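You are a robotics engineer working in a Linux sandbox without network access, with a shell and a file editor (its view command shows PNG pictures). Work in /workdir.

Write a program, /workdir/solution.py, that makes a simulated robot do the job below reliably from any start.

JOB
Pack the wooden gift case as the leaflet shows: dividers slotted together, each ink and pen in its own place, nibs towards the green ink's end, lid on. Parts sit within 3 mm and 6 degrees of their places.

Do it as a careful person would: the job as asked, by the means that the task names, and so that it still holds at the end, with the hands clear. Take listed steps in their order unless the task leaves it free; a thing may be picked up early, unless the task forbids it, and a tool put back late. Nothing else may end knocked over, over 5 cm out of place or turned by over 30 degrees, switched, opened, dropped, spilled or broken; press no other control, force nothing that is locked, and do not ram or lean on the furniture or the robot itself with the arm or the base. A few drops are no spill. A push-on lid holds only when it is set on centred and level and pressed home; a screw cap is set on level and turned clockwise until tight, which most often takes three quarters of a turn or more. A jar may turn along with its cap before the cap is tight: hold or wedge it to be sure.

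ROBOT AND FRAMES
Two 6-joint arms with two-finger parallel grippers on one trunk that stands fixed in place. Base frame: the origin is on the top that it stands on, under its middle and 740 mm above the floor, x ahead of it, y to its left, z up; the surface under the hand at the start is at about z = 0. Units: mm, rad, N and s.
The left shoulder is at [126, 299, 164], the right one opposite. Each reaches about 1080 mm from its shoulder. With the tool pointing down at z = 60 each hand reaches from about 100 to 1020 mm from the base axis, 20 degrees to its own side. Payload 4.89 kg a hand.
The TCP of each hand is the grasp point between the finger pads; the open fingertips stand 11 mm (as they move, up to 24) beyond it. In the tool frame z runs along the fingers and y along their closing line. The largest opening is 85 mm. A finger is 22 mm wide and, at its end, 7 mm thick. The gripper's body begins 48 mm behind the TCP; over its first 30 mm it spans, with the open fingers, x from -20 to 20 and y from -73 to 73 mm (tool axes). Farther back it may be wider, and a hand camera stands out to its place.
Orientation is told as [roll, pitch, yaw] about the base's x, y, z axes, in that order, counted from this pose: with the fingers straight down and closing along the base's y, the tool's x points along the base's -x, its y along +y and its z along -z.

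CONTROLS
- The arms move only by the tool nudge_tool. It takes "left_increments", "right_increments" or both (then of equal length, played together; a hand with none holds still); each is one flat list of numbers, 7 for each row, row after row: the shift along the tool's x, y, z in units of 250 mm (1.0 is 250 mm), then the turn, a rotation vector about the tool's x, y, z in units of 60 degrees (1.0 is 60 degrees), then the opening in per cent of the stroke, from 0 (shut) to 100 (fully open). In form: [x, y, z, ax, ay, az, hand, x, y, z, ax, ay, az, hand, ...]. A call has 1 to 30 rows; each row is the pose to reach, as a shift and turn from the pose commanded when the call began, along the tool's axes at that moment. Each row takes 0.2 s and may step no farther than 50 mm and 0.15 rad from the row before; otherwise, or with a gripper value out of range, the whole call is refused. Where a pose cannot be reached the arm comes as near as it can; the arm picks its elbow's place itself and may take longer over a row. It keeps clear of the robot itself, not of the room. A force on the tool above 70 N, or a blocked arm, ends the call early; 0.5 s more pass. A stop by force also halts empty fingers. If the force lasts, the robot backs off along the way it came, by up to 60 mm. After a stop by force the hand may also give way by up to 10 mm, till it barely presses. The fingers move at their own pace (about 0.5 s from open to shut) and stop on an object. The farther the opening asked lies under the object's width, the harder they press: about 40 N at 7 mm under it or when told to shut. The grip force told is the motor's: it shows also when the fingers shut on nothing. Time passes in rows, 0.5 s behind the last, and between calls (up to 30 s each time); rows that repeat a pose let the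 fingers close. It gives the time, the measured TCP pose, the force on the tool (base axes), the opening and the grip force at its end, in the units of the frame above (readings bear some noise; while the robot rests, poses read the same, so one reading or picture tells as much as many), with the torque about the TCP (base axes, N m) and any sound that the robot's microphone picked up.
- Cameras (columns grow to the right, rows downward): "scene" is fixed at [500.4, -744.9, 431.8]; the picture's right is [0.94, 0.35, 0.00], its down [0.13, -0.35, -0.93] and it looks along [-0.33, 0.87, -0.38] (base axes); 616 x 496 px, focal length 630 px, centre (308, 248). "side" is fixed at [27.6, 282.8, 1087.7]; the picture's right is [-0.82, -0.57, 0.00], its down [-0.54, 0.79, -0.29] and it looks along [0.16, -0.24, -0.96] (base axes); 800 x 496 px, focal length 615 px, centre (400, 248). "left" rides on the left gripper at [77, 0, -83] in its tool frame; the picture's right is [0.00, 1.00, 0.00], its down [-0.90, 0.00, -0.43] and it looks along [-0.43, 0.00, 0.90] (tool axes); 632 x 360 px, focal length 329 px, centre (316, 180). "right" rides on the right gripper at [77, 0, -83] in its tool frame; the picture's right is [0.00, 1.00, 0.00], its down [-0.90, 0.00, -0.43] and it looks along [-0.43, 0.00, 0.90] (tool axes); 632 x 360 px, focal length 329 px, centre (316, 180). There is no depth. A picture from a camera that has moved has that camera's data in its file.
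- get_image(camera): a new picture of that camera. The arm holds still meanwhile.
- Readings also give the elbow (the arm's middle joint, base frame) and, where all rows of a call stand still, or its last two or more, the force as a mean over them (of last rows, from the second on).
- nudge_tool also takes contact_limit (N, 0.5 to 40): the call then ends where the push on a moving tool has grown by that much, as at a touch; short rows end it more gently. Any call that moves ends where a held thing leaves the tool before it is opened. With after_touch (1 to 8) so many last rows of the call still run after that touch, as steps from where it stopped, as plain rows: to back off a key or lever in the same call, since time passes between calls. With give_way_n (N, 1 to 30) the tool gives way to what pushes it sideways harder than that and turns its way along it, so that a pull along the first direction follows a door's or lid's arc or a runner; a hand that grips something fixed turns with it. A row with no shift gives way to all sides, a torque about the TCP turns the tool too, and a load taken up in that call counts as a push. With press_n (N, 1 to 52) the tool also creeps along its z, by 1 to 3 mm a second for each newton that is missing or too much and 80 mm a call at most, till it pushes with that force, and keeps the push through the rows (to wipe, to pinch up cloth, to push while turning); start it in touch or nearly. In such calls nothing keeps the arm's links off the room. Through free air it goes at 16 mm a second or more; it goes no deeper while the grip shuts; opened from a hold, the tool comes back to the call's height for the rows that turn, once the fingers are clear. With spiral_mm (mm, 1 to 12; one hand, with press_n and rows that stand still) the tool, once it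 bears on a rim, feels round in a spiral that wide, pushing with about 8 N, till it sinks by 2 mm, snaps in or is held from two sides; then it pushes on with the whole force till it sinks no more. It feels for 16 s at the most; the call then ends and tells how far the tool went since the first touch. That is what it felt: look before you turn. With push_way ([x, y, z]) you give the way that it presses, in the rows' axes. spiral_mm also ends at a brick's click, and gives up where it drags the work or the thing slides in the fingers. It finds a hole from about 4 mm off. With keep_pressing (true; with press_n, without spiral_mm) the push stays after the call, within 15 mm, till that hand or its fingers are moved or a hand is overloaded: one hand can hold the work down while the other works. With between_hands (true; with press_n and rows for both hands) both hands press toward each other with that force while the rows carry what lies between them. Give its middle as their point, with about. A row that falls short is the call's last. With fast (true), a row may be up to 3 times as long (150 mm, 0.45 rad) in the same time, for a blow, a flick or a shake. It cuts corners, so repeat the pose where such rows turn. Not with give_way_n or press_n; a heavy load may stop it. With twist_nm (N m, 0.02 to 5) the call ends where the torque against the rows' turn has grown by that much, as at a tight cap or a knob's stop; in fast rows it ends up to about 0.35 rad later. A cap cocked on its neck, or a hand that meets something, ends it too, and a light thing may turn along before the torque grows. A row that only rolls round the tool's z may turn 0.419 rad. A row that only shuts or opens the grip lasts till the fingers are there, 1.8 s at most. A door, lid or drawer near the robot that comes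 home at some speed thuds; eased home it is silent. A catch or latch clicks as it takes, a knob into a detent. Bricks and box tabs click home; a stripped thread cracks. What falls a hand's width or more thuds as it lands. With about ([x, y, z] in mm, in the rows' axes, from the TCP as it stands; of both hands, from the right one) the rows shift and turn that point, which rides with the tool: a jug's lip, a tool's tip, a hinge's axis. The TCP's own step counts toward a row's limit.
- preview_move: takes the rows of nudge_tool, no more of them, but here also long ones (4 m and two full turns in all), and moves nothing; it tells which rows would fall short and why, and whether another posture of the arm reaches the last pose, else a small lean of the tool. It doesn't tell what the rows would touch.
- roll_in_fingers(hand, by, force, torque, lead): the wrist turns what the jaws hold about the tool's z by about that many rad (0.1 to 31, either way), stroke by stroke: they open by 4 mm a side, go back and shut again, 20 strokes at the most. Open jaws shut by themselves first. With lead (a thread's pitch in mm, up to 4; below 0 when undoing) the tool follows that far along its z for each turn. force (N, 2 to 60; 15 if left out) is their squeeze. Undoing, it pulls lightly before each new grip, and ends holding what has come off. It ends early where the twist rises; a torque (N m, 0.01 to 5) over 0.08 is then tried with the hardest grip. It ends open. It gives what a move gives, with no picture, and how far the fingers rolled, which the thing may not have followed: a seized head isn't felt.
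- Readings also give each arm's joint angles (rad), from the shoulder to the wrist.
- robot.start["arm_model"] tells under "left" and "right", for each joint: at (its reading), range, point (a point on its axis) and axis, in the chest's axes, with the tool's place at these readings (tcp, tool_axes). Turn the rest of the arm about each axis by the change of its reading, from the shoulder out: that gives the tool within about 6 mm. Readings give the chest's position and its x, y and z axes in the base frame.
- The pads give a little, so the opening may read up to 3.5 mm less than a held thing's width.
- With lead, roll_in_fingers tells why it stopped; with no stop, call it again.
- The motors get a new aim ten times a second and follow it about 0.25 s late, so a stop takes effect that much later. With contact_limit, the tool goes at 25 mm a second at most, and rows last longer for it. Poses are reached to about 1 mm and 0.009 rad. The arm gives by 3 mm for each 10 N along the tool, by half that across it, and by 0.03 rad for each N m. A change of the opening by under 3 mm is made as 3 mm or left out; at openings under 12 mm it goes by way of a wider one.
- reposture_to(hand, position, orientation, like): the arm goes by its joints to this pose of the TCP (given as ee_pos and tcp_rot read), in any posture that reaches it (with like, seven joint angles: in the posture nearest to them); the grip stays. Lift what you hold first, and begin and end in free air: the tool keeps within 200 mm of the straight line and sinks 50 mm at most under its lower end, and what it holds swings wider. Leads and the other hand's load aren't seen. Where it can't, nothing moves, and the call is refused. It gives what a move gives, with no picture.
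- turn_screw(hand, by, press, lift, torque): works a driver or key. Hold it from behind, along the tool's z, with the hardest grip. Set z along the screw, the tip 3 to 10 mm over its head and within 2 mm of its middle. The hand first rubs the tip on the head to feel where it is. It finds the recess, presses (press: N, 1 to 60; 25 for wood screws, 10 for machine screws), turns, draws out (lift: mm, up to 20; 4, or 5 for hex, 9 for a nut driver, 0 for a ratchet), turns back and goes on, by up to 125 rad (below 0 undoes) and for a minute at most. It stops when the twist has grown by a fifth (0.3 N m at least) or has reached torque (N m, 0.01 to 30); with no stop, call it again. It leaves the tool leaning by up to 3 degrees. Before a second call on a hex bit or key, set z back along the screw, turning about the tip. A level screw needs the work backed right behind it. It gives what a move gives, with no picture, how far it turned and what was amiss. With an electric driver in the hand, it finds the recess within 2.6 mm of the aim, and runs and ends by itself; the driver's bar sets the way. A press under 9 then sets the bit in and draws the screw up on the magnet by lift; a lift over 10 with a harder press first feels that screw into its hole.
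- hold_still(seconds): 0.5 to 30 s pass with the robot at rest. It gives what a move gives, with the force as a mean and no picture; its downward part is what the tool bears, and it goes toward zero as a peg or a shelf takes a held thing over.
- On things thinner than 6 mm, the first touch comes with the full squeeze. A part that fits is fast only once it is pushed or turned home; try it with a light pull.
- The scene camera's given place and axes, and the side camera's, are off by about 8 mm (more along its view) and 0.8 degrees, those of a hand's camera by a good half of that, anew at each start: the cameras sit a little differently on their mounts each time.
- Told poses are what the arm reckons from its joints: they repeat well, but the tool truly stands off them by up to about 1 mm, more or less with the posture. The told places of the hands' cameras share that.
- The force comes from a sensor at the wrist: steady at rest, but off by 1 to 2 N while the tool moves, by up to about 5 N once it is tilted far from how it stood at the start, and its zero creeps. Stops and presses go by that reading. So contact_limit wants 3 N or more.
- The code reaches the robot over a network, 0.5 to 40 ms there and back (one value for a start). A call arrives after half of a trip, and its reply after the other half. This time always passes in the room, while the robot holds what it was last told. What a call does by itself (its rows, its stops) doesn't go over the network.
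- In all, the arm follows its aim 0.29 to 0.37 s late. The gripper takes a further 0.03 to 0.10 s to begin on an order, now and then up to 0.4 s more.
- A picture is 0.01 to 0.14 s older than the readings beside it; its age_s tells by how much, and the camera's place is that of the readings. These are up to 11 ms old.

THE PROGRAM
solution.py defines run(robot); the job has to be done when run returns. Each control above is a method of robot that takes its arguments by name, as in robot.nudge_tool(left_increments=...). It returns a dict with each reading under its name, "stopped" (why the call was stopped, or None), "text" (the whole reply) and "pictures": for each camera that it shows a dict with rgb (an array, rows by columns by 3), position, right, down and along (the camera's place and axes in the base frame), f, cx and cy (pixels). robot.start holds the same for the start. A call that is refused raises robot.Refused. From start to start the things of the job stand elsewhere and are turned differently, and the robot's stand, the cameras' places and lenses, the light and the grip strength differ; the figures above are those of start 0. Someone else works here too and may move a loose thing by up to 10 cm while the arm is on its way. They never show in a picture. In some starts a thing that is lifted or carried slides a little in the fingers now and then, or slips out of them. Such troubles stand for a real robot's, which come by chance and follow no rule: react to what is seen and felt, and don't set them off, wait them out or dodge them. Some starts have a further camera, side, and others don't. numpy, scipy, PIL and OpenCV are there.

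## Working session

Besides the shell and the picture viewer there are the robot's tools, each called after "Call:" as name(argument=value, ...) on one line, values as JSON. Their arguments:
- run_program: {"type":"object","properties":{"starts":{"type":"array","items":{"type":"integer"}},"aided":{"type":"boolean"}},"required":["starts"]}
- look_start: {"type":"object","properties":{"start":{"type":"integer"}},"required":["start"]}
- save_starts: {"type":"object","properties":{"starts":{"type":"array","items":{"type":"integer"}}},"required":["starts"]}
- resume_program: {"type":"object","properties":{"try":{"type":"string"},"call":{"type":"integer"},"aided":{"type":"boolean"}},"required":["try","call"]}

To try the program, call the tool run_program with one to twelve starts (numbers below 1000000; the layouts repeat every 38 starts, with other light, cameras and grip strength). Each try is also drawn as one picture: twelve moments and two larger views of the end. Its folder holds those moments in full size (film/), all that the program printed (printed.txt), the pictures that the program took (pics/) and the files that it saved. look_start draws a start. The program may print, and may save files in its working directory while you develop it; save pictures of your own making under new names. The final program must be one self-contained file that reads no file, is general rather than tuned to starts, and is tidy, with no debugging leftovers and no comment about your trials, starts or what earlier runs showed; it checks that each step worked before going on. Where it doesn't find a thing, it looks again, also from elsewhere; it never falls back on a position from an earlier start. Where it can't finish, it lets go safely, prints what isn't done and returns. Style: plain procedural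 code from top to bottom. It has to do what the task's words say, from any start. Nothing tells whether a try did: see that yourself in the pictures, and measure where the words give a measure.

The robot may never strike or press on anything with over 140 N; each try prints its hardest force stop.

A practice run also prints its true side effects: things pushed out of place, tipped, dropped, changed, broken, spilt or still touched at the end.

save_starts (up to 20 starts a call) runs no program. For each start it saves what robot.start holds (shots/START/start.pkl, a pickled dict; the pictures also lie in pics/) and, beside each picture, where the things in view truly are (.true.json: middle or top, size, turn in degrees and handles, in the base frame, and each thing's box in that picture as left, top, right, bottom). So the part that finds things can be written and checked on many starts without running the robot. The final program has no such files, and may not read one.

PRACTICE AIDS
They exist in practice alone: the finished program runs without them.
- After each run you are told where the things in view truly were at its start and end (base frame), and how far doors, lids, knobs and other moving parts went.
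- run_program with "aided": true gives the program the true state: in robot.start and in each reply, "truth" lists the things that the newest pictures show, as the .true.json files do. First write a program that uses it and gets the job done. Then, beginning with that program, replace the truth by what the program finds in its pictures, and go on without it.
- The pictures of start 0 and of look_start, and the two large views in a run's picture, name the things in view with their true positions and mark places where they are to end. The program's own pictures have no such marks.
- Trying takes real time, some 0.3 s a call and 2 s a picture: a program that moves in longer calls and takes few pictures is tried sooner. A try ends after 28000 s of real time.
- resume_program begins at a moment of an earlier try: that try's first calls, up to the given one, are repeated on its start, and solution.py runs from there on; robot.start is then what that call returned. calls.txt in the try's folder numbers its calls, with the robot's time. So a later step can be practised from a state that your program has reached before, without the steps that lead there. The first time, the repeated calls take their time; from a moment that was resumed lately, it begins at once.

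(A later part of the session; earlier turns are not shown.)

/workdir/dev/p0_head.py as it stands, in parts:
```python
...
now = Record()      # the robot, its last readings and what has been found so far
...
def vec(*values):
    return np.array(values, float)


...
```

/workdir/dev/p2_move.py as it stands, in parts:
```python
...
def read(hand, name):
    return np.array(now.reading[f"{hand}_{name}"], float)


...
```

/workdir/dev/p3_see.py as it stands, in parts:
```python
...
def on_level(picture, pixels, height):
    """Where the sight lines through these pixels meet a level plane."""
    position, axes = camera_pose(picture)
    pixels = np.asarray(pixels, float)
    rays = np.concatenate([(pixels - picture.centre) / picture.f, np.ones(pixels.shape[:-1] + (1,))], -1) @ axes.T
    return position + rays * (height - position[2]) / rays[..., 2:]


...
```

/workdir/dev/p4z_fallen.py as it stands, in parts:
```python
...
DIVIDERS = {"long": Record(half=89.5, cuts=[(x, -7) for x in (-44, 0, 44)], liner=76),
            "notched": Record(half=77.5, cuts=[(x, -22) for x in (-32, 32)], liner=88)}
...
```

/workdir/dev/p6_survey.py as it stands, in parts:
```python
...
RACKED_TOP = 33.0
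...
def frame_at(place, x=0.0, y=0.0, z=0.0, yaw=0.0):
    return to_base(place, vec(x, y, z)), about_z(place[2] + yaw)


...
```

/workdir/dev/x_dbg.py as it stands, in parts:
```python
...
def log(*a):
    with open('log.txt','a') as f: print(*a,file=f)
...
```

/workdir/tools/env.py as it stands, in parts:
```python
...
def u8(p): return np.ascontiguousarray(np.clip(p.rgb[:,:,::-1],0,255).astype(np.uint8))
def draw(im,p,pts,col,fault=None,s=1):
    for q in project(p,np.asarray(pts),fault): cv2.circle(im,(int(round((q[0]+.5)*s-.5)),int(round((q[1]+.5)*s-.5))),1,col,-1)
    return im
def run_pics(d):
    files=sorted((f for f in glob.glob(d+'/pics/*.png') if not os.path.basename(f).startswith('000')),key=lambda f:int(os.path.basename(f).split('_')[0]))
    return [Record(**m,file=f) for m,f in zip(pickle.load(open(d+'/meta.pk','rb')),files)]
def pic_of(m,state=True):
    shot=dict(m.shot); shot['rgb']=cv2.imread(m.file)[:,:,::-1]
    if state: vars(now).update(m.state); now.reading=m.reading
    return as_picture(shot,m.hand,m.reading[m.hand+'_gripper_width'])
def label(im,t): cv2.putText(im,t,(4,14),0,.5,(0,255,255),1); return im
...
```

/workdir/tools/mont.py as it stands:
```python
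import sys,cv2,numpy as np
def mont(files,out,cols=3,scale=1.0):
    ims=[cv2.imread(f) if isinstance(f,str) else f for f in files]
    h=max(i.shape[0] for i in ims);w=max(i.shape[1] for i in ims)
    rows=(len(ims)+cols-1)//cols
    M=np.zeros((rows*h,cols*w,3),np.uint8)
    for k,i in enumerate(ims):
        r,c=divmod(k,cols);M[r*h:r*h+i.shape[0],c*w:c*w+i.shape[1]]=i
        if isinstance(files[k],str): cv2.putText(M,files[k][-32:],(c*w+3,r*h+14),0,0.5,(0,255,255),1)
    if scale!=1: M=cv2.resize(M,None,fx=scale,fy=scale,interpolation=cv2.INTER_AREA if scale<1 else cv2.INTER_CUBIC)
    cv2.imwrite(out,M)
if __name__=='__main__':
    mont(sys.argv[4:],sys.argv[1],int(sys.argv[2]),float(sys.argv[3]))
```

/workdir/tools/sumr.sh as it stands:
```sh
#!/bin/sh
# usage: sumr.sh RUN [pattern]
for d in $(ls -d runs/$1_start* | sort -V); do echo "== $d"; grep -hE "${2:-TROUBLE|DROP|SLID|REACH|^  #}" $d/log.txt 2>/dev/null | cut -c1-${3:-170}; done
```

Call:
run_program(starts=[0,2,3,6,10,11,20,24,28,33], aided=true)

```text
start 0: the program ran to its end; ended at 775 s after 533 calls; force stops 0; side effects: none; picture: runs/021_start0/film.png
truly, at the start (base frame, mm): wooden gift case middle [213.0, 96.0, 18.0], turned 64.0 degrees; long divider middle [315.0, 350.0, 19.0], turned -90.0 degrees; long divider middle [355.0, 350.0, 19.0], turned -90.0 degrees; notched divider middle [195.0, 350.0, 19.0], turned -90.0 degrees; notched divider middle [235.0, 350.0, 19.0], turned -90.0 degrees; notched divider middle [275.0, 350.0, 19.0], turned -90.0 degrees; small red ink bottle middle [172.0, -264.0, 26.0], turned -130.0 degrees; small orange ink bottle middle [224.0, -184.0, 26.0], turned -168.0 degrees; small yellow ink bottle middle [471.0, 11.0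, 26.0], turned -37.0 degrees; small green ink bottle middle [430.0, 138.0, 26.0], turned 153.0 degrees; small teal ink bottle middle [38.0, -251.0, 26.0], turned -113.0 degrees; small blue ink bottle middle [236.0, -116.0, 26.0], turned 141.0 degrees; small purple ink bottle middle [122.0, -171.0, 26.0], turned 9.0 degrees; small pink ink bottle middle [156.0, -73.0, 26.0], turned 100.0 degrees; blue gift pen middle [418.0, 411.0, 23.0], turned -172.0 degrees; red gift pen middle [460.0, 387.0, 23.0], turned -88.0 degrees
truly, at the end (base frame, mm): wooden gift case middle [214.0, 104.0, 18.0], turned 64.0 degrees; long divider middle [243.0, 90.0, 20.0], turned 64.0 degrees; long divider middle [186.0, 118.0, 20.0], turned 64.0 degrees; notched divider middle [195.0, 65.0, 20.0], turned -26.0 degrees; notched divider middle [234.0, 144.0, 20.0], turned 154.0 degrees; notched divider middle [214.0, 104.0, 20.0], turned -26.0 degrees; small red ink bottle middle [136.0, 69.0, 31.0], turned 176.0 degrees; small orange ink bottle middle [156.0, 108.0, 31.0], turned -164.0 degrees; small yellow ink bottle middle [175.0, 148.0, 31.0], turned -32.0 degrees; small green ink bottle middle [195.0, 188.0, 31.0], turned 137.0 degrees; small teal ink bottle middle [233.0, 22.0, 31.0], turned -88.0 degrees; small blue ink bottle middle [254.0, 61.0, 31.0], turned -176.0 degrees; small purple ink bottle middle [273.0, 101.0, 31.0], turned 53.0 degrees; small pink ink bottle middle [292.0, 141.0, 31.0], turned 144.0 degrees; blue gift pen middle [202.0, 109.0, 30.0], turned 36.0 degrees; red gift pen middle [225.0, 99.0, 30.0], turned 70.0 degrees
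red ink: it is not where it was seen before
The case is packed and closed.

start 2: the program ran to its end; ended at 819 s after 558 calls; force stops 0; side effects: none; picture: runs/021_start2/film.png
truly, at the start (base frame, mm): wooden gift case middle [300.0, 142.0, 18.0], turned 92.0 degrees; long divider middle [315.0, 350.0, 19.0], turned -90.0 degrees; long divider middle [355.0, 350.0, 19.0], turned -90.0 degrees; notched divider middle [195.0, 350.0, 19.0], turned -90.0 degrees; notched divider middle [235.0, 350.0, 19.0], turned -90.0 degrees; notched divider middle [275.0, 350.0, 19.0], turned -90.0 degrees; small red ink bottle middle [172.0, -19.0, 26.0], turned 157.0 degrees; small orange ink bottle middle [144.0, -292.0, 26.0], turned -21.0 degrees; small yellow ink bottle middle [274.0, -386.0, 26.0], turned 59.0 degrees; small green ink bottle middle [421.0, -22.0, 26.0], turned -167.0 degrees; small teal ink bottle middle [165.0, -141.0, 26.0], turned -6.0 degrees; small blue ink bottle middle [53.0, 85.0, 26.0], turned 7.0 degrees; small purple ink bottle middle [323.0, -22.0, 26.0], turned -46.0 degrees; small pink ink bottle middle [152.0, 111.0, 26.0], turned 13.0 degrees; blue gift pen middle [418.0, 390.0, 23.0], turned -90.0 degrees; red gift pen middle [462.0, 390.0, 23.0], turned -90.0 degrees
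truly, at the end (base frame, mm): wooden gift case middle [288.0, 145.0, 18.0], turned 90.0 degrees; long divider middle [320.0, 145.0, 20.0], turned 90.0 degrees; long divider middle [256.0, 145.0, 20.0], turned 90.0 degrees; notched divider middle [288.0, 101.0, 20.0], turned -180.0 degrees; notched divider middle [288.0, 189.0, 20.0], turned -180.0 degrees; notched divider middle [288.0, 145.0, 20.0], turned 0.0 degrees; small red ink bottle middle [233.0, 78.0, 31.0], turned 168.0 degrees; small orange ink bottle middle [234.0, 123.0, 31.0], turned 49.0 degrees; small yellow ink bottle middle [234.0, 167.0, 31.0], turned 169.0 degrees; small green ink bottle middle [233.0, 210.0, 31.0], turned -157.0 degrees; small teal ink bottle middle [342.0, 79.0, 31.0], turned 24.0 degrees; small blue ink bottle middle [342.0, 123.0, 31.0], turned 76.0 degrees; small purple ink bottle middle [343.0, 166.0, 31.0], turned -39.0 degrees; small pink ink bottle middle [342.0, 211.0, 31.0], turned 43.0 degrees; blue gift pen middle [275.0, 144.0, 30.0], turned 79.0 degrees; red gift pen middle [300.0, 144.0, 30.0], turned 89.0 degrees
long divider 1: it slipped out of the fingers
The case is packed and closed.

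start 3: the program ran to its end; ended at 822 s after 555 calls; force stops 0; side effects: none; picture: runs/021_start3/film.png
truly, at the start (base frame, mm): wooden gift case middle [391.0, 102.0, 18.0], turned -13.0 degrees; long divider middle [365.0, 350.0, 19.0], turned -90.0 degrees; long divider middle [405.0, 350.0, 19.0], turned -90.0 degrees; notched divider middle [245.0, 350.0, 19.0], turned -90.0 degrees; notched divider middle [285.0, 350.0, 19.0], turned -90.0 degrees; notched divider middle [325.0, 350.0, 19.0], turned -90.0 degrees; small red ink bottle middle [283.0, -177.0, 26.0], turned -30.0 degrees; small orange ink bottle middle [195.0, -211.0, 26.0], turned 69.0 degrees; small yellow ink bottle middle [302.0, -340.0, 26.0], turned 146.0 degrees; small green ink bottle middle [102.0, -7.0, 26.0], turned -113.0 degrees; small teal ink bottle middle [275.0, -247.0, 26.0], turned 37.0 degrees; small blue ink bottle middle [403.0, -70.0, 26.0], turned -129.0 degrees; small purple ink bottle middle [123.0, 91.0, 26.0], turned 20.0 degrees; small pink ink bottle middle [204.0, 131.0, 26.0], turned 57.0 degrees; blue gift pen middle [467.0, 361.0, 23.0], turned -95.0 degrees; red gift pen middle [512.0, 390.0, 23.0], turned -90.0 degrees
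truly, at the end (base frame, mm): wooden gift case middle [392.0, 114.0, 18.0], turned -13.0 degrees; long divider middle [399.0, 145.0, 20.0], turned 167.0 degrees; long divider middle [385.0, 82.0, 20.0], turned 167.0 degrees; notched divider middle [435.0, 103.0, 20.0], turned 77.0 degrees; notched divider middle [349.0, 124.0, 20.0], turned 77.0 degrees; notched divider middle [392.0, 113.0, 20.0], turned 77.0 degrees; small red ink bottle middle [445.0, 47.0, 31.0], turned 57.0 degrees; small orange ink bottle middle [400.0, 57.0, 31.0], turned 91.0 degrees; small yellow ink bottle middle [359.0, 67.0, 31.0], turned -147.0 degrees; small green ink bottle middle [317.0, 77.0, 31.0], turned 109.0 degrees; small teal ink bottle middle [468.0, 151.0, 31.0], turned 84.0 degrees; small blue ink bottle middle [426.0, 161.0, 31.0], turned -102.0 degrees; small purple ink bottle middle [383.0, 172.0, 31.0], turned -33.0 degrees; small pink ink bottle middle [340.0, 181.0, 31.0], turned 4.0 degrees; blue gift pen middle [390.0, 102.0, 30.0], turned 169.0 degrees; red gift pen middle [395.0, 125.0, 30.0], turned 165.0 degrees
long divider 1: it slipped out of the fingers
The case is packed and closed.

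start 6: the program ran to its end; ended at 333 s after 239 calls; force stops 0; side effects: none; picture: runs/021_start6/film.png
truly, at the start (base frame, mm): wooden gift case middle [126.0, 176.0, 18.0], turned -74.0 degrees; long divider middle [365.0, 400.0, 19.0], turned -90.0 degrees; long divider middle [405.0, 400.0, 19.0], turned -90.0 degrees; notched divider middle [245.0, 400.0, 19.0], turned -90.0 degrees; notched divider middle [285.0, 400.0, 19.0], turned -90.0 degrees; notched divider middle [325.0, 400.0, 19.0], turned -90.0 degrees; small red ink bottle middle [279.0, 195.0, 26.0], turned 137.0 degrees; small orange ink bottle middle [108.0, -250.0, 26.0], turned 17.0 degrees; small yellow ink bottle middle [412.0, 199.0, 26.0], turned 130.0 degrees; small green ink bottle middle [285.0, 56.0, 26.0], turned 140.0 degrees; small teal ink bottle middle [174.0, -166.0, 26.0], turned 102.0 degrees; small blue ink bottle middle [209.0, -10.0, 26.0], turned 9.0 degrees; small purple ink bottle middle [296.0, -132.0, 26.0], turned -86.0 degrees; small pink ink bottle middle [316.0, -11.0, 26.0], turned 155.0 degrees; blue gift pen middle [468.0, 440.0, 23.0], turned -90.0 degrees; red gift pen middle [512.0, 439.0, 23.0], turned -77.0 degrees
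truly, at the end (base frame, mm): wooden gift case middle [128.0, 170.0, 18.0], turned -75.0 degrees; long divider middle [159.0, 179.0, 20.0], turned -75.0 degrees; long divider middle [97.0, 162.0, 20.0], turned -75.0 degrees; notched divider middle [245.0, 400.0, 19.0], turned -90.0 degrees; notched divider middle [117.0, 213.0, 20.0], turned -165.0 degrees; notched divider middle [128.0, 170.0, 20.0], turned -165.0 degrees; small red ink bottle middle [279.0, 195.0, 26.0], turned 137.0 degrees; small orange ink bottle middle [108.0, -250.0, 26.0], turned 17.0 degrees; small yellow ink bottle middle [412.0, 199.0, 26.0], turned 130.0 degrees; small green ink bottle middle [285.0, 56.0, 26.0], turned 140.0 degrees; small teal ink bottle middle [174.0, -166.0, 26.0], turned 102.0 degrees; small blue ink bottle middle [209.0, -10.0, 26.0], turned 9.0 degrees; small purple ink bottle middle [296.0, -132.0, 26.0], turned -86.0 degrees; small pink ink bottle middle [316.0, -11.0, 26.0], turned 155.0 degrees; blue gift pen middle [468.0, 440.0, 23.0], turned -90.0 degrees; red gift pen middle [512.0, 439.0, 23.0], turned -77.0 degrees
notched divider 3: it does not stand in its slot of the rack
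notched divider 3: it does not stand in its slot of the rack
notched divider 3: it does not stand in its slot of the rack
notched divider 3: it does not stand in its slot of the rack
notched divider 3: it does not stand in its slot of the rack
Not done: notched divider 3, blue pen, red pen, red ink, orange ink, yellow ink, green ink, teal ink, blue ink, purple ink, pink ink, checking the pens, lid

start 10: the program ran to its end; ended at 797 s after 533 calls; force stops 0; side effects: none; picture: runs/021_start10/film.png
truly, at the start (base frame, mm): wooden gift case middle [271.0, -24.0, 18.0], turned 173.0 degrees; long divider middle [365.0, 200.0, 19.0], turned -90.0 degrees; long divider middle [405.0, 200.0, 19.0], turned -90.0 degrees; notched divider middle [245.0, 200.0, 19.0], turned -90.0 degrees; notched divider middle [285.0, 200.0, 19.0], turned -90.0 degrees; notched divider middle [325.0, 200.0, 19.0], turned -90.0 degrees; small red ink bottle middle [275.0, -181.0, 26.0], turned -7.0 degrees; small orange ink bottle middle [78.0, -204.0, 26.0], turned 145.0 degrees; small yellow ink bottle middle [132.0, -280.0, 26.0], turned -148.0 degrees; small green ink bottle middle [469.0, -172.0, 26.0], turned -115.0 degrees; small teal ink bottle middle [232.0, -465.0, 26.0], turned -60.0 degrees; small blue ink bottle middle [232.0, -399.0, 26.0], turned -98.0 degrees; small purple ink bottle middle [335.0, -228.0, 26.0], turned -8.0 degrees; small pink ink bottle middle [200.0, -334.0, 26.0], turned -13.0 degrees; blue gift pen middle [466.0, 256.0, 23.0], turned -93.0 degrees; red gift pen middle [514.0, 266.0, 23.0], turned 84.0 degrees
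truly, at the end (base frame, mm): wooden gift case middle [263.0, -14.0, 18.0], turned 172.0 degrees; long divider middle [267.0, 18.0, 20.0], turned -8.0 degrees; long divider middle [259.0, -46.0, 20.0], turned -8.0 degrees; notched divider middle [307.0, -20.0, 20.0], turned -98.0 degrees; notched divider middle [219.0, -8.0, 20.0], turned -98.0 degrees; notched divider middle [263.0, -14.0, 20.0], turned -98.0 degrees; small red ink bottle middle [321.0, -76.0, 31.0], turned 5.0 degrees; small orange ink bottle middle [278.0, -71.0, 31.0], turned 77.0 degrees; small yellow ink bottle middle [234.0, -65.0, 31.0], turned 165.0 degrees; small green ink bottle middle [191.0, -59.0, 31.0], turned -82.0 degrees; small teal ink bottle middle [336.0, 30.0, 31.0], turned -27.0 degrees; small blue ink bottle middle [293.0, 36.0, 31.0], turned -86.0 degrees; small purple ink bottle middle [249.0, 43.0, 31.0], turned 22.0 degrees; small pink ink bottle middle [204.0, 48.0, 31.0], turned -160.0 degrees; blue gift pen middle [262.0, -27.0, 30.0], turned 173.0 degrees; red gift pen middle [265.0, -2.0, 30.0], turned 175.0 degrees
The case is packed and closed.

start 11: the program ran to its end; ended at 975 s after 672 calls; force stops 0; side effects: none; picture: runs/021_start11/film.png
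truly, at the start (base frame, mm): wooden gift case middle [329.0, -15.0, 18.0], turned -165.0 degrees; long divider middle [365.0, 200.0, 19.0], turned -90.0 degrees; long divider middle [405.0, 200.0, 19.0], turned -90.0 degrees; notched divider middle [245.0, 200.0, 19.0], turned -90.0 degrees; notched divider middle [285.0, 200.0, 19.0], turned -90.0 degrees; notched divider middle [325.0, 200.0, 19.0], turned -90.0 degrees; small red ink bottle middle [188.0, -175.0, 26.0], turned 16.0 degrees; small orange ink bottle middle [280.0, -177.0, 26.0], turned -110.0 degrees; small yellow ink bottle middle [482.0, -100.0, 26.0], turned 99.0 degrees; small green ink bottle middle [347.0, -214.0, 26.0], turned 91.0 degrees; small teal ink bottle middle [440.0, -287.0, 26.0], turned 59.0 degrees; small blue ink bottle middle [306.0, -463.0, 26.0], turned 98.0 degrees; small purple ink bottle middle [122.0, 2.0, 26.0], turned 83.0 degrees; small pink ink bottle middle [131.0, -288.0, 26.0], turned 160.0 degrees; blue gift pen middle [466.0, 255.0, 23.0], turned -92.0 degrees; red gift pen middle [512.0, 240.0, 23.0], turned -90.0 degrees
truly, at the end (base frame, mm): wooden gift case middle [326.0, -14.0, 18.0], turned -167.0 degrees; long divider middle [333.0, -45.0, 20.0], turned 13.0 degrees; long divider middle [319.0, 17.0, 20.0], turned 13.0 degrees; notched divider middle [283.0, -24.0, 20.0], turned -77.0 degrees; notched divider middle [369.0, -4.0, 20.0], turned -77.0 degrees; notched divider middle [326.0, -14.0, 20.0], turned -77.0 degrees; small red ink bottle middle [249.0, 24.0, 31.0], turned 30.0 degrees; small orange ink bottle middle [293.0, 34.0, 31.0], turned -37.0 degrees; small yellow ink bottle middle [335.0, 43.0, 31.0], turned 93.0 degrees;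 small green ink bottle middle [378.0, 53.0, 31.0], turned 124.0 degrees; small teal ink bottle middle [273.0, -81.0, 31.0], turned 91.0 degrees; small purple ink bottle middle [360.0, -62.0, 31.0], turned -64.0 degrees; blue gift pen middle [322.0, -2.0, 30.0], turned 13.0 degrees; red gift pen middle [328.0, -26.0, 30.0], turned 12.0 degrees; window lid middle [326.0, -14.0, 56.0], turned -167.0 degrees
notched divider 2: it does not go down into its grooves
notched divider 2: it does not go down into its grooves
The case is packed and closed.

start 20: the program ran to its end; ended at 345 s after 244 calls; force stops 0; side effects: none; picture: runs/021_start20/film.png
truly, at the start (base frame, mm): wooden gift case middle [164.0, 150.0, 18.0], turned 113.0 degrees; long divider middle [365.0, 400.0, 19.0], turned -90.0 degrees; long divider middle [405.0, 400.0, 19.0], turned -90.0 degrees; notched divider middle [245.0, 400.0, 19.0], turned -90.0 degrees; notched divider middle [285.0, 400.0, 19.0], turned -90.0 degrees; notched divider middle [325.0, 400.0, 19.0], turned -90.0 degrees; small red ink bottle middle [332.0, 33.0, 26.0], turned 51.0 degrees; small orange ink bottle middle [257.0, -145.0, 26.0], turned -17.0 degrees; small yellow ink bottle middle [259.0, -308.0, 26.0], turned -65.0 degrees; small green ink bottle middle [112.0, -23.0, 26.0], turned -167.0 degrees; small teal ink bottle middle [181.0, -225.0, 26.0], turned 46.0 degrees; small blue ink bottle middle [308.0, -246.0, 26.0], turned -98.0 degrees; small purple ink bottle middle [384.0, 198.0, 26.0], turned -125.0 degrees; small pink ink bottle middle [107.0, -120.0, 26.0], turned 179.0 degrees; blue gift pen middle [468.0, 440.0, 23.0], turned -90.0 degrees; red gift pen middle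 [512.0, 440.0, 23.0], turned -90.0 degrees
truly, at the end (base frame, mm): wooden gift case middle [165.0, 150.0, 18.0], turned 112.0 degrees; long divider middle [194.0, 162.0, 20.0], turned 112.0 degrees; long divider middle [135.0, 138.0, 20.0], turned 112.0 degrees; notched divider middle [245.0, 400.0, 19.0], turned -90.0 degrees; notched divider middle [149.0, 191.0, 20.0], turned -158.0 degrees; notched divider middle [165.0, 150.0, 20.0], turned -158.0 degrees; small red ink bottle middle [332.0, 33.0, 26.0], turned 51.0 degrees; small orange ink bottle middle [257.0, -145.0, 26.0], turned -17.0 degrees; small yellow ink bottle middle [259.0, -308.0, 26.0], turned -65.0 degrees; small green ink bottle middle [112.0, -23.0, 26.0], turned -167.0 degrees; small teal ink bottle middle [181.0, -225.0, 26.0], turned 46.0 degrees; small blue ink bottle middle [308.0, -246.0, 26.0], turned -98.0 degrees; small purple ink bottle middle [384.0, 198.0, 26.0], turned -125.0 degrees; small pink ink bottle middle [107.0, -120.0, 26.0], turned 179.0 degrees; blue gift pen middle [468.0, 440.0, 23.0], turned -90.0 degrees; red gift pen middle [512.0, 440.0, 23.0], turned -90.0 degrees
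notched divider 3: it does not stand in its slot of the rack
notched divider 3: it does not stand in its slot of the rack
notched divider 3: it does not stand in its slot of the rack
notched divider 3: it does not stand in its slot of the rack
notched divider 3: it does not stand in its slot of the rack
Not done: notched divider 3, blue pen, red pen, red ink, orange ink, yellow ink, green ink, teal ink, blue ink, purple ink, pink ink, checking the pens, lid

start 24: the program ran to its end; ended at 769 s after 541 calls; force stops 0; side effects: none; picture: runs/021_start24/film.png
truly, at the start (base frame, mm): wooden gift case middle [366.0, -42.0, 18.0], turned 94.0 degrees; long divider middle [365.0, 300.0, 19.0], turned -90.0 degrees; long divider middle [405.0, 300.0, 19.0], turned -90.0 degrees; notched divider middle [245.0, 300.0, 19.0], turned -90.0 degrees; notched divider middle [285.0, 300.0, 19.0], turned -90.0 degrees; notched divider middle [325.0, 300.0, 19.0], turned -90.0 degrees; small red ink bottle middle [260.0, -266.0, 26.0], turned 178.0 degrees; small orange ink bottle middle [353.0, -270.0, 26.0], turned -102.0 degrees; small yellow ink bottle middle [518.0, -55.0, 26.0], turned -76.0 degrees; small green ink bottle middle [66.0, -213.0, 26.0], turned 45.0 degrees; small teal ink bottle middle [157.0, -48.0, 26.0], turned -28.0 degrees; small blue ink bottle middle [179.0, -422.0, 26.0], turned -91.0 degrees; small purple ink bottle middle [185.0, 82.0, 26.0], turned 105.0 degrees; small pink ink bottle middle [227.0, -122.0, 26.0], turned -118.0 degrees; blue gift pen middle [468.0, 340.0, 23.0], turned -90.0 degrees; red gift pen middle [512.0, 340.0, 23.0], turned -90.0 degrees
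truly, at the end (base frame, mm): wooden gift case middle [358.0, -45.0, 18.0], turned 94.0 degrees; long divider middle [390.0, -43.0, 20.0], turned 94.0 degrees; long divider middle [326.0, -47.0, 20.0], turned 94.0 degrees; notched divider middle [361.0, -89.0, 20.0], turned -177.0 degrees; notched divider middle [355.0, -1.0, 20.0], turned 4.0 degrees; notched divider middle [358.0, -46.0, 20.0], turned -176.0 degrees; small red ink bottle middle [308.0, -116.0, 31.0], turned -149.0 degrees; small orange ink bottle middle [306.0, -71.0, 31.0], turned -68.0 degrees; small yellow ink bottle middle [303.0, -27.0, 31.0], turned -63.0 degrees; small green ink bottle middle [300.0, 16.0, 31.0], turned -22.0 degrees; small teal ink bottle middle [416.0, -108.0, 31.0], turned -14.0 degrees; small blue ink bottle middle [414.0, -66.0, 31.0], turned 122.0 degrees; small purple ink bottle middle [411.0, -20.0, 31.0], turned 79.0 degrees; small pink ink bottle middle [408.0, 24.0, 31.0], turned -124.0 degrees; blue gift pen middle [345.0, -47.0, 30.0], turned 95.0 degrees; red gift pen middle [370.0, -45.0, 30.0], turned 95.0 degrees
The case is packed and closed.

start 28: the program ran to its end; ended at 807 s after 540 calls; force stops 0; side effects: none; picture: runs/021_start28/film.png
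truly, at the start (base frame, mm): wooden gift case middle [264.0, -7.0, 18.0], turned 89.0 degrees; long divider middle [315.0, 250.0, 19.0], turned -90.0 degrees; long divider middle [355.0, 250.0, 19.0], turned -90.0 degrees; notched divider middle [195.0, 250.0, 19.0], turned -90.0 degrees; notched divider middle [235.0, 250.0, 19.0], turned -90.0 degrees; notched divider middle [275.0, 250.0, 19.0], turned -90.0 degrees; small red ink bottle middle [241.0, -193.0, 26.0], turned -40.0 degrees; small orange ink bottle middle [269.0, -296.0, 26.0], turned -62.0 degrees; small yellow ink bottle middle [445.0, -173.0, 26.0], turned -90.0 degrees; small green ink bottle middle [35.0, -106.0, 26.0], turned 16.0 degrees; small teal ink bottle middle [48.0, -261.0, 26.0], turned -39.0 degrees; small blue ink bottle middle [159.0, -279.0, 26.0], turned 87.0 degrees; small purple ink bottle middle [106.0, -127.0, 26.0], turned -132.0 degrees; small pink ink bottle middle [119.0, -24.0, 26.0], turned 133.0 degrees; blue gift pen middle [418.0, 290.0, 23.0], turned -90.0 degrees; red gift pen middle [460.0, 309.0, 23.0], turned -84.0 degrees
truly, at the end (base frame, mm): wooden gift case middle [261.0, 0.0, 18.0], turned 88.0 degrees; long divider middle [292.0, -1.0, 20.0], turned -92.0 degrees; long divider middle [228.0, 1.0, 20.0], turned -92.0 degrees; notched divider middle [259.0, -45.0, 20.0], turned 178.0 degrees; notched divider middle [262.0, 44.0, 20.0], turned -2.0 degrees; notched divider middle [260.0, -1.0, 20.0], turned -2.0 degrees; small red ink bottle middle [205.0, -65.0, 31.0], turned -12.0 degrees; small orange ink bottle middle [206.0, -22.0, 31.0], turned -33.0 degrees; small yellow ink bottle middle [208.0, 23.0, 31.0], turned -61.0 degrees; small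 green ink bottle middle [209.0, 66.0, 31.0], turned -16.0 degrees; small teal ink bottle middle [313.0, -68.0, 31.0], turned -130.0 degrees; small blue ink bottle middle [315.0, -24.0, 31.0], turned -124.0 degrees; small purple ink bottle middle [316.0, 19.0, 31.0], turned -144.0 degrees; small pink ink bottle middle [317.0, 65.0, 31.0], turned 21.0 degrees; blue gift pen middle [249.0, -1.0, 30.0], turned 87.0 degrees; red gift pen middle [273.0, -1.0, 30.0], turned 69.0 degrees
The case is packed and closed.

start 33: the program ran to its end; ended at 989 s after 774 calls; force stops 0; side effects: none; picture: runs/021_start33/film.png
truly, at the start (base frame, mm): wooden gift case middle [197.0, 107.0, 18.0], turned -3.0 degrees; long divider middle [315.0, 350.0, 19.0], turned -90.0 degrees; long divider middle [355.0, 350.0, 19.0], turned -90.0 degrees; notched divider middle [195.0, 350.0, 19.0], turned -90.0 degrees; notched divider middle [235.0, 350.0, 19.0], turned -90.0 degrees; notched divider middle [275.0, 350.0, 19.0], turned -90.0 degrees; small red ink bottle middle [113.0, -201.0, 26.0], turned -84.0 degrees; small orange ink bottle middle [190.0, -131.0, 26.0], turned 78.0 degrees; small yellow ink bottle middle [263.0, -69.0, 26.0], turned 144.0 degrees; small green ink bottle middle [251.0, -262.0, 26.0], turned -60.0 degrees; small teal ink bottle middle [193.0, -384.0, 26.0], turned -35.0 degrees; small blue ink bottle middle [405.0, 0.0, 26.0], turned 120.0 degrees; small purple ink bottle middle [329.0, -25.0, 26.0], turned 180.0 degrees; small pink ink bottle middle [401.0, -77.0, 26.0], turned -130.0 degrees; blue gift pen middle [418.0, 390.0, 23.0], turned -90.0 degrees; red gift pen middle [461.0, 408.0, 23.0], turned -98.0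 degrees
truly, at the end (base frame, mm): wooden gift case middle [196.0, 99.0, 18.0], turned -3.0 degrees; long divider middle [198.0, 130.0, 20.0], turned 177.0 degrees; long divider middle [194.0, 66.0, 20.0], turned 177.0 degrees; notched divider middle [240.0, 96.0, 20.0], turned -93.0 degrees; notched divider middle [152.0, 101.0, 20.0], turned -93.0 degrees; notched divider middle [196.0, 98.0, 20.0], turned -93.0 degrees; small red ink bottle middle [259.0, 42.0, 31.0], turned -47.0 degrees; small orange ink bottle middle [215.0, 44.0, 31.0], turned 95.0 degrees; small yellow ink bottle middle [171.0, 45.0, 31.0], turned 161.0 degrees; small green ink bottle middle [228.0, -159.0, 19.0], turned 30.0 degrees; small teal ink bottle middle [193.0, -384.0, 26.0], turned -35.0 degrees; small blue ink bottle middle [405.0, 0.0, 26.0], turned 120.0 degrees; small purple ink bottle middle [329.0, -25.0, 26.0], turned 180.0 degrees; small pink ink bottle middle [401.0, -77.0, 26.0], turned -130.0 degrees; blue gift pen middle [197.0, 85.0, 30.0], turned 178.0 degrees; red gift pen middle [198.0, 110.0, 30.0], turned -175.0 degrees
notched divider 3: it does not go down into its grooves
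green ink: it slipped out of the fingers
green ink: it was not found
green ink: it was not found
green ink: it was not found
green ink: it was not found
Not done: green ink, teal ink, blue ink, purple ink, pink ink, checking the pens, lid
```

```bash
cd /workdir && tools/sumr.sh 021 "SLID|REACH|^  #|PREVIEW.*short" 130 | head -60; echo; grep -A22 "notched 80" runs/021_start6/log.txt | head -8; sed -n '/notched 40/,/notched 80/p' runs/021_start11/log.txt | cut -c1-80 | paste -sd' '; echo; sed -n '/notched 80/,/pen /p' runs/021_start33/log.txt | cut -c1-80 | paste -sd' '; grep -h press runs/021_*/log.txt
```

```text
== runs/021_start0
PREVIEW 279 left hand would fall short: row 23, 24 (row 23: the arm would meet the robot's body; short by 17.0 mm and 1.658 rad; a
PREVIEW 280 left hand would fall short: row 23, 24 (row 23: the arm would meet the robot's body; short by 25.0 mm and 1.815 rad; a
PREVIEW 281 left hand would fall short: row 20 (row 20: the arm would meet the robot's body; short by 34.0 mm and 4.346 rad; anoth
PREVIEW 282 left hand would fall short: row 19, 20 (row 19: the arm would meet the robot's body; short by 14.0 mm and 1.85 rad; an
PREVIEW 283 left hand would fall short: row 19, 20 (row 19: the arm would meet the robot's body; short by 10.0 mm and 1.676 rad; a
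PREVIEW 284 left hand would fall short: row 25 (row 25: the arm would meet the robot's body; short by 29.0 mm and 5.847 rad; anoth
PREVIEW 285 left hand would fall short: row 14, 15, 16, 17, 18, 19, 20, 21 (row 14: the arm would meet the robot's body; short by 
== runs/021_start2
  SLID #102 long divider [-1.2 -0.7 73.7] tilt 0 z 112 w 0.0
  #102 l p[354.2 332.5 111.8] F[-0.5  0.8 -1.1] M[-0.08 -0.11 -0.03] w0.0 g26.2 stopped in row 8 (left hand): the held thing left 
  SLID #103 long divider [-0.1 -0.4 13.4] tilt 0 z 125 w 0.0
  SLID #105 long divider [ -6.1 -39.3  20.3] tilt 0 z 148 w 0.0
  SLID #175 notched divider [-1.   0.3  2.8] tilt 1 z 120 w 4.0
  SLID #213 notched divider [-0.4  0.9  1.9] tilt 2 z 120 w 4.0
== runs/021_start3
  SLID #112 long divider [-0.2  1.  77.3] tilt 1 z 115 w 0.0
  #112 l p[405.5 333.3 115.3] F[-0.4  0.8  0.2] M[-0.12 -0.08 -0.03] w0.0 g31.5 stopped in row 9 (left hand): the held thing left 
  SLID #113 long divider [-0.1 -0.2  9.6] tilt 0 z 125 w 0.0
  SLID #115 long divider [ -7.6 -39.9  21.5] tilt 0 z 149 w 0.0
  SLID #180 notched divider [-0.1  0.1 10.4] tilt 1 z 116 w 4.1
  SLID #390 small orange ink bottle [0.3 0.3 2.4] tilt 0 z 140 w 21.6
  SLID #394 small orange ink bottle [-0.3  0.8  1.9] tilt 0 z 112 w 21.6
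== runs/021_start6
PREVIEW 51 left hand would fall short: row 5 (row 5: the arm would meet the robot's body; short by 16.0 mm and 0.052 rad; no clear
== runs/021_start10
  SLID #432 small teal ink bottle [-1.2  0.1  3.5] tilt 0 z 148 w 21.5
== runs/021_start11
  SLID #226 notched divider [-0.1 -0.5 -2.2] tilt 5 z 54 w 3.9
  SLID #298 notched divider [ 0.   0.1 -2.6] tilt 5 z 53 w 3.9
== runs/021_start20
== runs/021_start24
== runs/021_start28
  SLID #184 notched divider [ 0.2  0.1 -2.1] tilt 5 z 54 w 4.0
== runs/021_start33
  SLID #159 notched divider [ 1.7 -0.7  2.6] tilt 1 z 119 w 4.0
  SLID #266 notched divider [ 0.8  0.3 -2. ] tilt 5 z 118 w 4.0
  SLID #295 notched divider [-1.7 -0.5  1.1] tilt 0 z 76 w 4.0
  SLID #476 small green ink bottle [ 5.7 38.9 85.9] tilt 90 z 141 w 0.0
  #476 r p[ 255.5 -187.1  141. ] F[ 0.4 -0.7  0.3] M[0.09 0.05 0.04] w0.0 g27.8 stopped in row 8 (right hand): the held thing left

[209 291s] notched 80 right 2.7 12.49 -0.45
[209 291s] end None
[209 291s] TROUBLE notched divider 3 it does not stand in its slot of the rack
[209 291s] STEP notched divider 3
[216 302s] notched 80 right 2.7 12.44 -0.45
[216 302s] end None
[216 302s] TROUBLE notched divider 3 it does not stand in its slot of the rack
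[216 302s] STEP notched divider 3
[183 256s] notched 40 left 1.2 0.36 0.0 [187 260s] end -2.1 [197 273s] case [0.48 0.2 ] 2.23 0.86 0.59 [201 280s] touch -0.32 [204 281s] case [-0.11 -0.01] -1.03 0.7 0.44 [213 292s] wall -1.39 [214 294s] short 15.77 [219 305s] touch -0.9 [222 306s] case [-0.01  2.54] -1.45 0.76 0.5 [225 312s] wall 0.19   SLID #226 notched divider [-0.1 -0.5 -2.2] tilt 5 z 54 w 3.9 [226 315s] short 15.53 [231 325s] touch -0.5 [234 327s] case [ 0.3  -0.02] 0.32 0.7 0.46 [237 332s] wall 0.67 [238 335s] short 15.43 [239 338s] TROUBLE notched divider 2 it does not go down into its grooves [239 338s] STEP notched divider 2 [250 355s] notched 40 left 1.2 0.36 0.0 [253 356s] end -2.3 [263 369s] case [-0.    0.53] -5.36 0.84 0.58 [267 376s] touch -0.18 [270 378s] case [ 0.03 -0.06] -0.16 0.71 0.44 [273 383s] wall 0.09 [274 386s] short 15.55 [279 396s] touch -0.8 [282 398s] case [0.05 0.09] -2.6 0.72 0.44 [285 404s] wall -0.17 [286 406s] short 15.68 [291 417s] touch -0.5 [294 418s] case [-0.25  0.43] -3.94 0.7 0.46 [297 424s] wall 0.14   SLID #298 notched divider [ 0.   0.1 -2.6] tilt 5 z 53 w 3.9 [298 426s] short 15.33 [299 430s] TROUBLE notched divider 2 it does not go down into its grooves [299 430s] STEP notched divider 2 [310 446s] notched 40 left 1.2 0.36 0.0 [313 448s] end 1.2 [323 461s] case [ 0.4  -0.49] -1.17 0.86 0.59 [327 468s] touch -0.09 [330 469s] case [-0.03 -0.27] -0.2 0.7 0.44 [339 480s] wall -1.8 [340 484s] short -0.5 [342 489s] notched 80 left 1.2 0.36 0.0

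[213 288s] notched 80 left 0.5 11.77 0.6 [217 296s] end -5.5 [227 308s] case [-1.27  2.63] 4.02 0.97 0.57 [231 315s] touch 0.18 [234 316s] case [ 0.07 -0.29] -0.19 0.96 0.52 [237 322s] wall -2.26 [238 325s] short 15.56 [243 334s] touch -0.2 [246 336s] case [-0.21  0.19] -0.39 0.96 0.52 [249 341s] wall -2.38 [250 344s] short 15.11 [255 354s] touch -0.8 [258 355s] case [-0.14  0.31] 0.42 0.96 0.52 [261 361s] wall -1.85 [262 364s] short 15.47 [263 367s] TROUBLE notched divider 3 it does not go down into its grooves [263 367s] STEP notched divider 3   SLID #266 notched divider [ 0.8  0.3 -2. ] tilt 5 z 118 w 4.0 [274 383s] notched 80 left 0.5 10.17 0.6 [277 385s] end 0.4 [287 398s] case [-0.39  0.28] -1.44 0.97 0.58 [291 405s] touch 0.19 [294 406s] case [-0.01 -0.05] -0.34 0.96 0.52   SLID #295 notched divider [-1.7 -0.5  1.1] tilt 0 z 76 w 4.0 [297 412s] wall -2.03 [298 417s] short 0.58 [308 432s] pen 0.108336315 0.16654165 [418.33 389.29   4.71]
[528 765s] press 0.9 [-0.8 -0.7  1.4]
[529 789s] press 0.9 [ 0.  -0.1  0.9]
[668 966s] press 1.3 [0.5 0.4 1.4]
[553 810s] press 1.3 [0.5 0.7 1.3]
[536 760s] press 1.1 [0.2 1.3 1.7]
[535 798s] press 0.4 [-0.1  0.2  1.3]
[550 811s] press 0.7 [ 0.8 -0.4  0.8]
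```

```bash
cd /workdir && cat > /tmp/mk.py <<'E'
exec(open('/workdir/tools/env.py').read())
import re
S=[]
for d in sorted(glob.glob('runs/015_*')+glob.glob('runs/019_*')+glob.glob('runs/02*')):
    if not os.path.exists(d+'/meta.pk'): continue
    L=open(d+'/log.txt').read().split('\n'); M={m.n:m for m in run_pics(d)}
    for i,l in enumerate(L):
        g=re.match(r'\[(\d+) .*\] end (\S+)',l)
        if not g: continue
        h=[re.match(r'\[\d+ .*\] (long|notched) (\S+) (\w+)',x) for x in L[:i]]; h=[x for x in h if x][-1]
        n=int(g.group(1))
        if n not in M or n==int(h.group(0).split()[0][1:]): print(d,l,'NO PIC'); continue
        m=M[n]; p=pic_of(m); kind,slot=h.group(1),float(h.group(2))
        fr=[frame_at(now.rack,0,slot,RACKED_TOP,t) for t in (0,np.pi)]
        aim=on_level(p,p.centre,33); fr=min(fr,key=lambda f:(aim-f[0])@f[1][:,0])
        t=min((k for k in m.truth if kind in k['name']),key=lambda k:np.linalg.norm(np.array(k['centre'])-fr[0]))
        S.append((d,m,kind,fr,(np.array(t['centre'])-fr[0])@fr[1][:,0],g.group(2)))
pickle.dump(S,open('/tmp/endset.pk','wb')); print(len(S))
bad=[s for s in S if s[5]=='None' or abs(float(s[5])-s[4])>1.2]
ims=[]
for d,m,kind,fr,t,e in bad:
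    print(d,m.n,m.hand,kind,round(t,1),e)
for d,m,kind,fr,t,e in bad[:12]:
    p=pic_of(m); half=DIVIDERS[kind].half; im=u8(p)
    draw(im,p,[fr[0]+fr[1]@vec(-half+t,y,0) for y in (-6,6)],(0,255,0))
    ims.append(label(im,f'{d[5:]} {m.n} {e}'))
cv2.imwrite('view/a.png',np.vstack([np.hstack((ims+[ims[0]*0]*3)[k:k+3]) for k in range(0,min(len(ims),9),3)]))
E
python3 /tmp/mk.py
```

```text
Traceback (most recent call last):
  File "/tmp/mk.py", line 6, in <module>
    L=open(d+'/log.txt').read().split('\n'); M={m.n:m for m in run_pics(d)}
      ~~~~^^^^^^^^^^^^^^
FileNotFoundError: [Errno 2] No such file or directory: 'runs/015_start3/log.txt'
```

View /workdir/view/a.png

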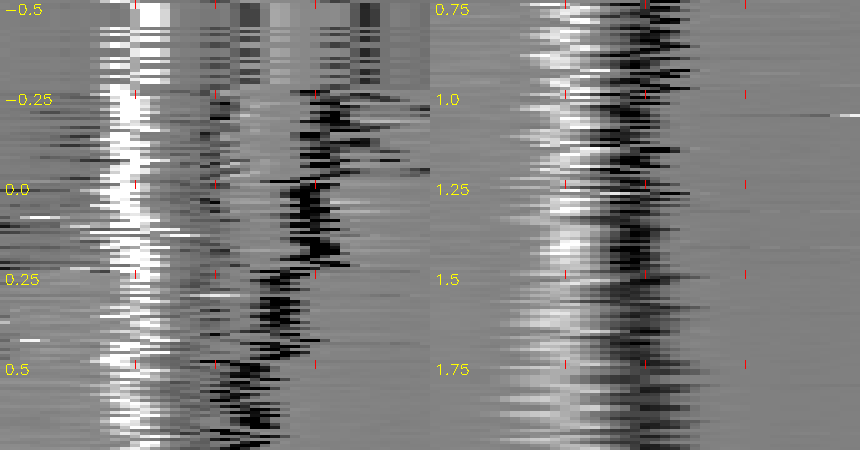

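```bash
cd /workdir && sed -i "s#if not os.path.exists(d+'/meta.pk'): continue#if not os.path.exists(d+'/log.txt'): continue#" /tmp/mk.py && python3 /tmp/mk.py
```

```text
runs/021_start20 [214 303s] end None NO PIC
runs/021_start20 [221 314s] end None NO PIC
runs/021_start20 [228 324s] end None NO PIC
runs/021_start20 [235 333s] end None NO PIC
runs/021_start20 [242 343s] end None NO PIC
runs/021_start6 [209 291s] end None NO PIC
runs/021_start6 [216 302s] end None NO PIC
runs/021_start6 [223 312s] end None NO PIC
runs/021_start6 [230 321s] end None NO PIC
runs/021_start6 [237 331s] end None NO PIC
118
runs/015_start10 120 left notched -0.4 -2.1
runs/015_start10 145 left notched -0.4 -2.3
runs/015_start10 201 left notched 0.6 -1.2
runs/015_start14 136 left notched -0.7 0.6
runs/020_start10 487 left notched -0.3 -2.0
runs/020_start10 514 left notched -0.4 -1.9
runs/020_start10 541 left notched -0.4 -1.8
runs/021_start10 151 left notched -0.5 -2.2
runs/021_start10 178 left notched -0.5 -1.9
runs/021_start11 148 left notched 0.1 -1.8
runs/021_start11 187 left notched 0.1 -2.1
runs/021_start11 253 left notched 0.8 -2.3
runs/021_start28 151 left notched 0.8 -2.3
runs/021_start28 202 left notched 0.8 -0.6
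runs/021_start3 119 left long -1.4 -0.1
runs/021_start3 201 left notched -1.1 0.1
runs/021_start3 236 left notched -1.0 0.2
runs/021_start33 217 left notched -1.1 -5.5
```

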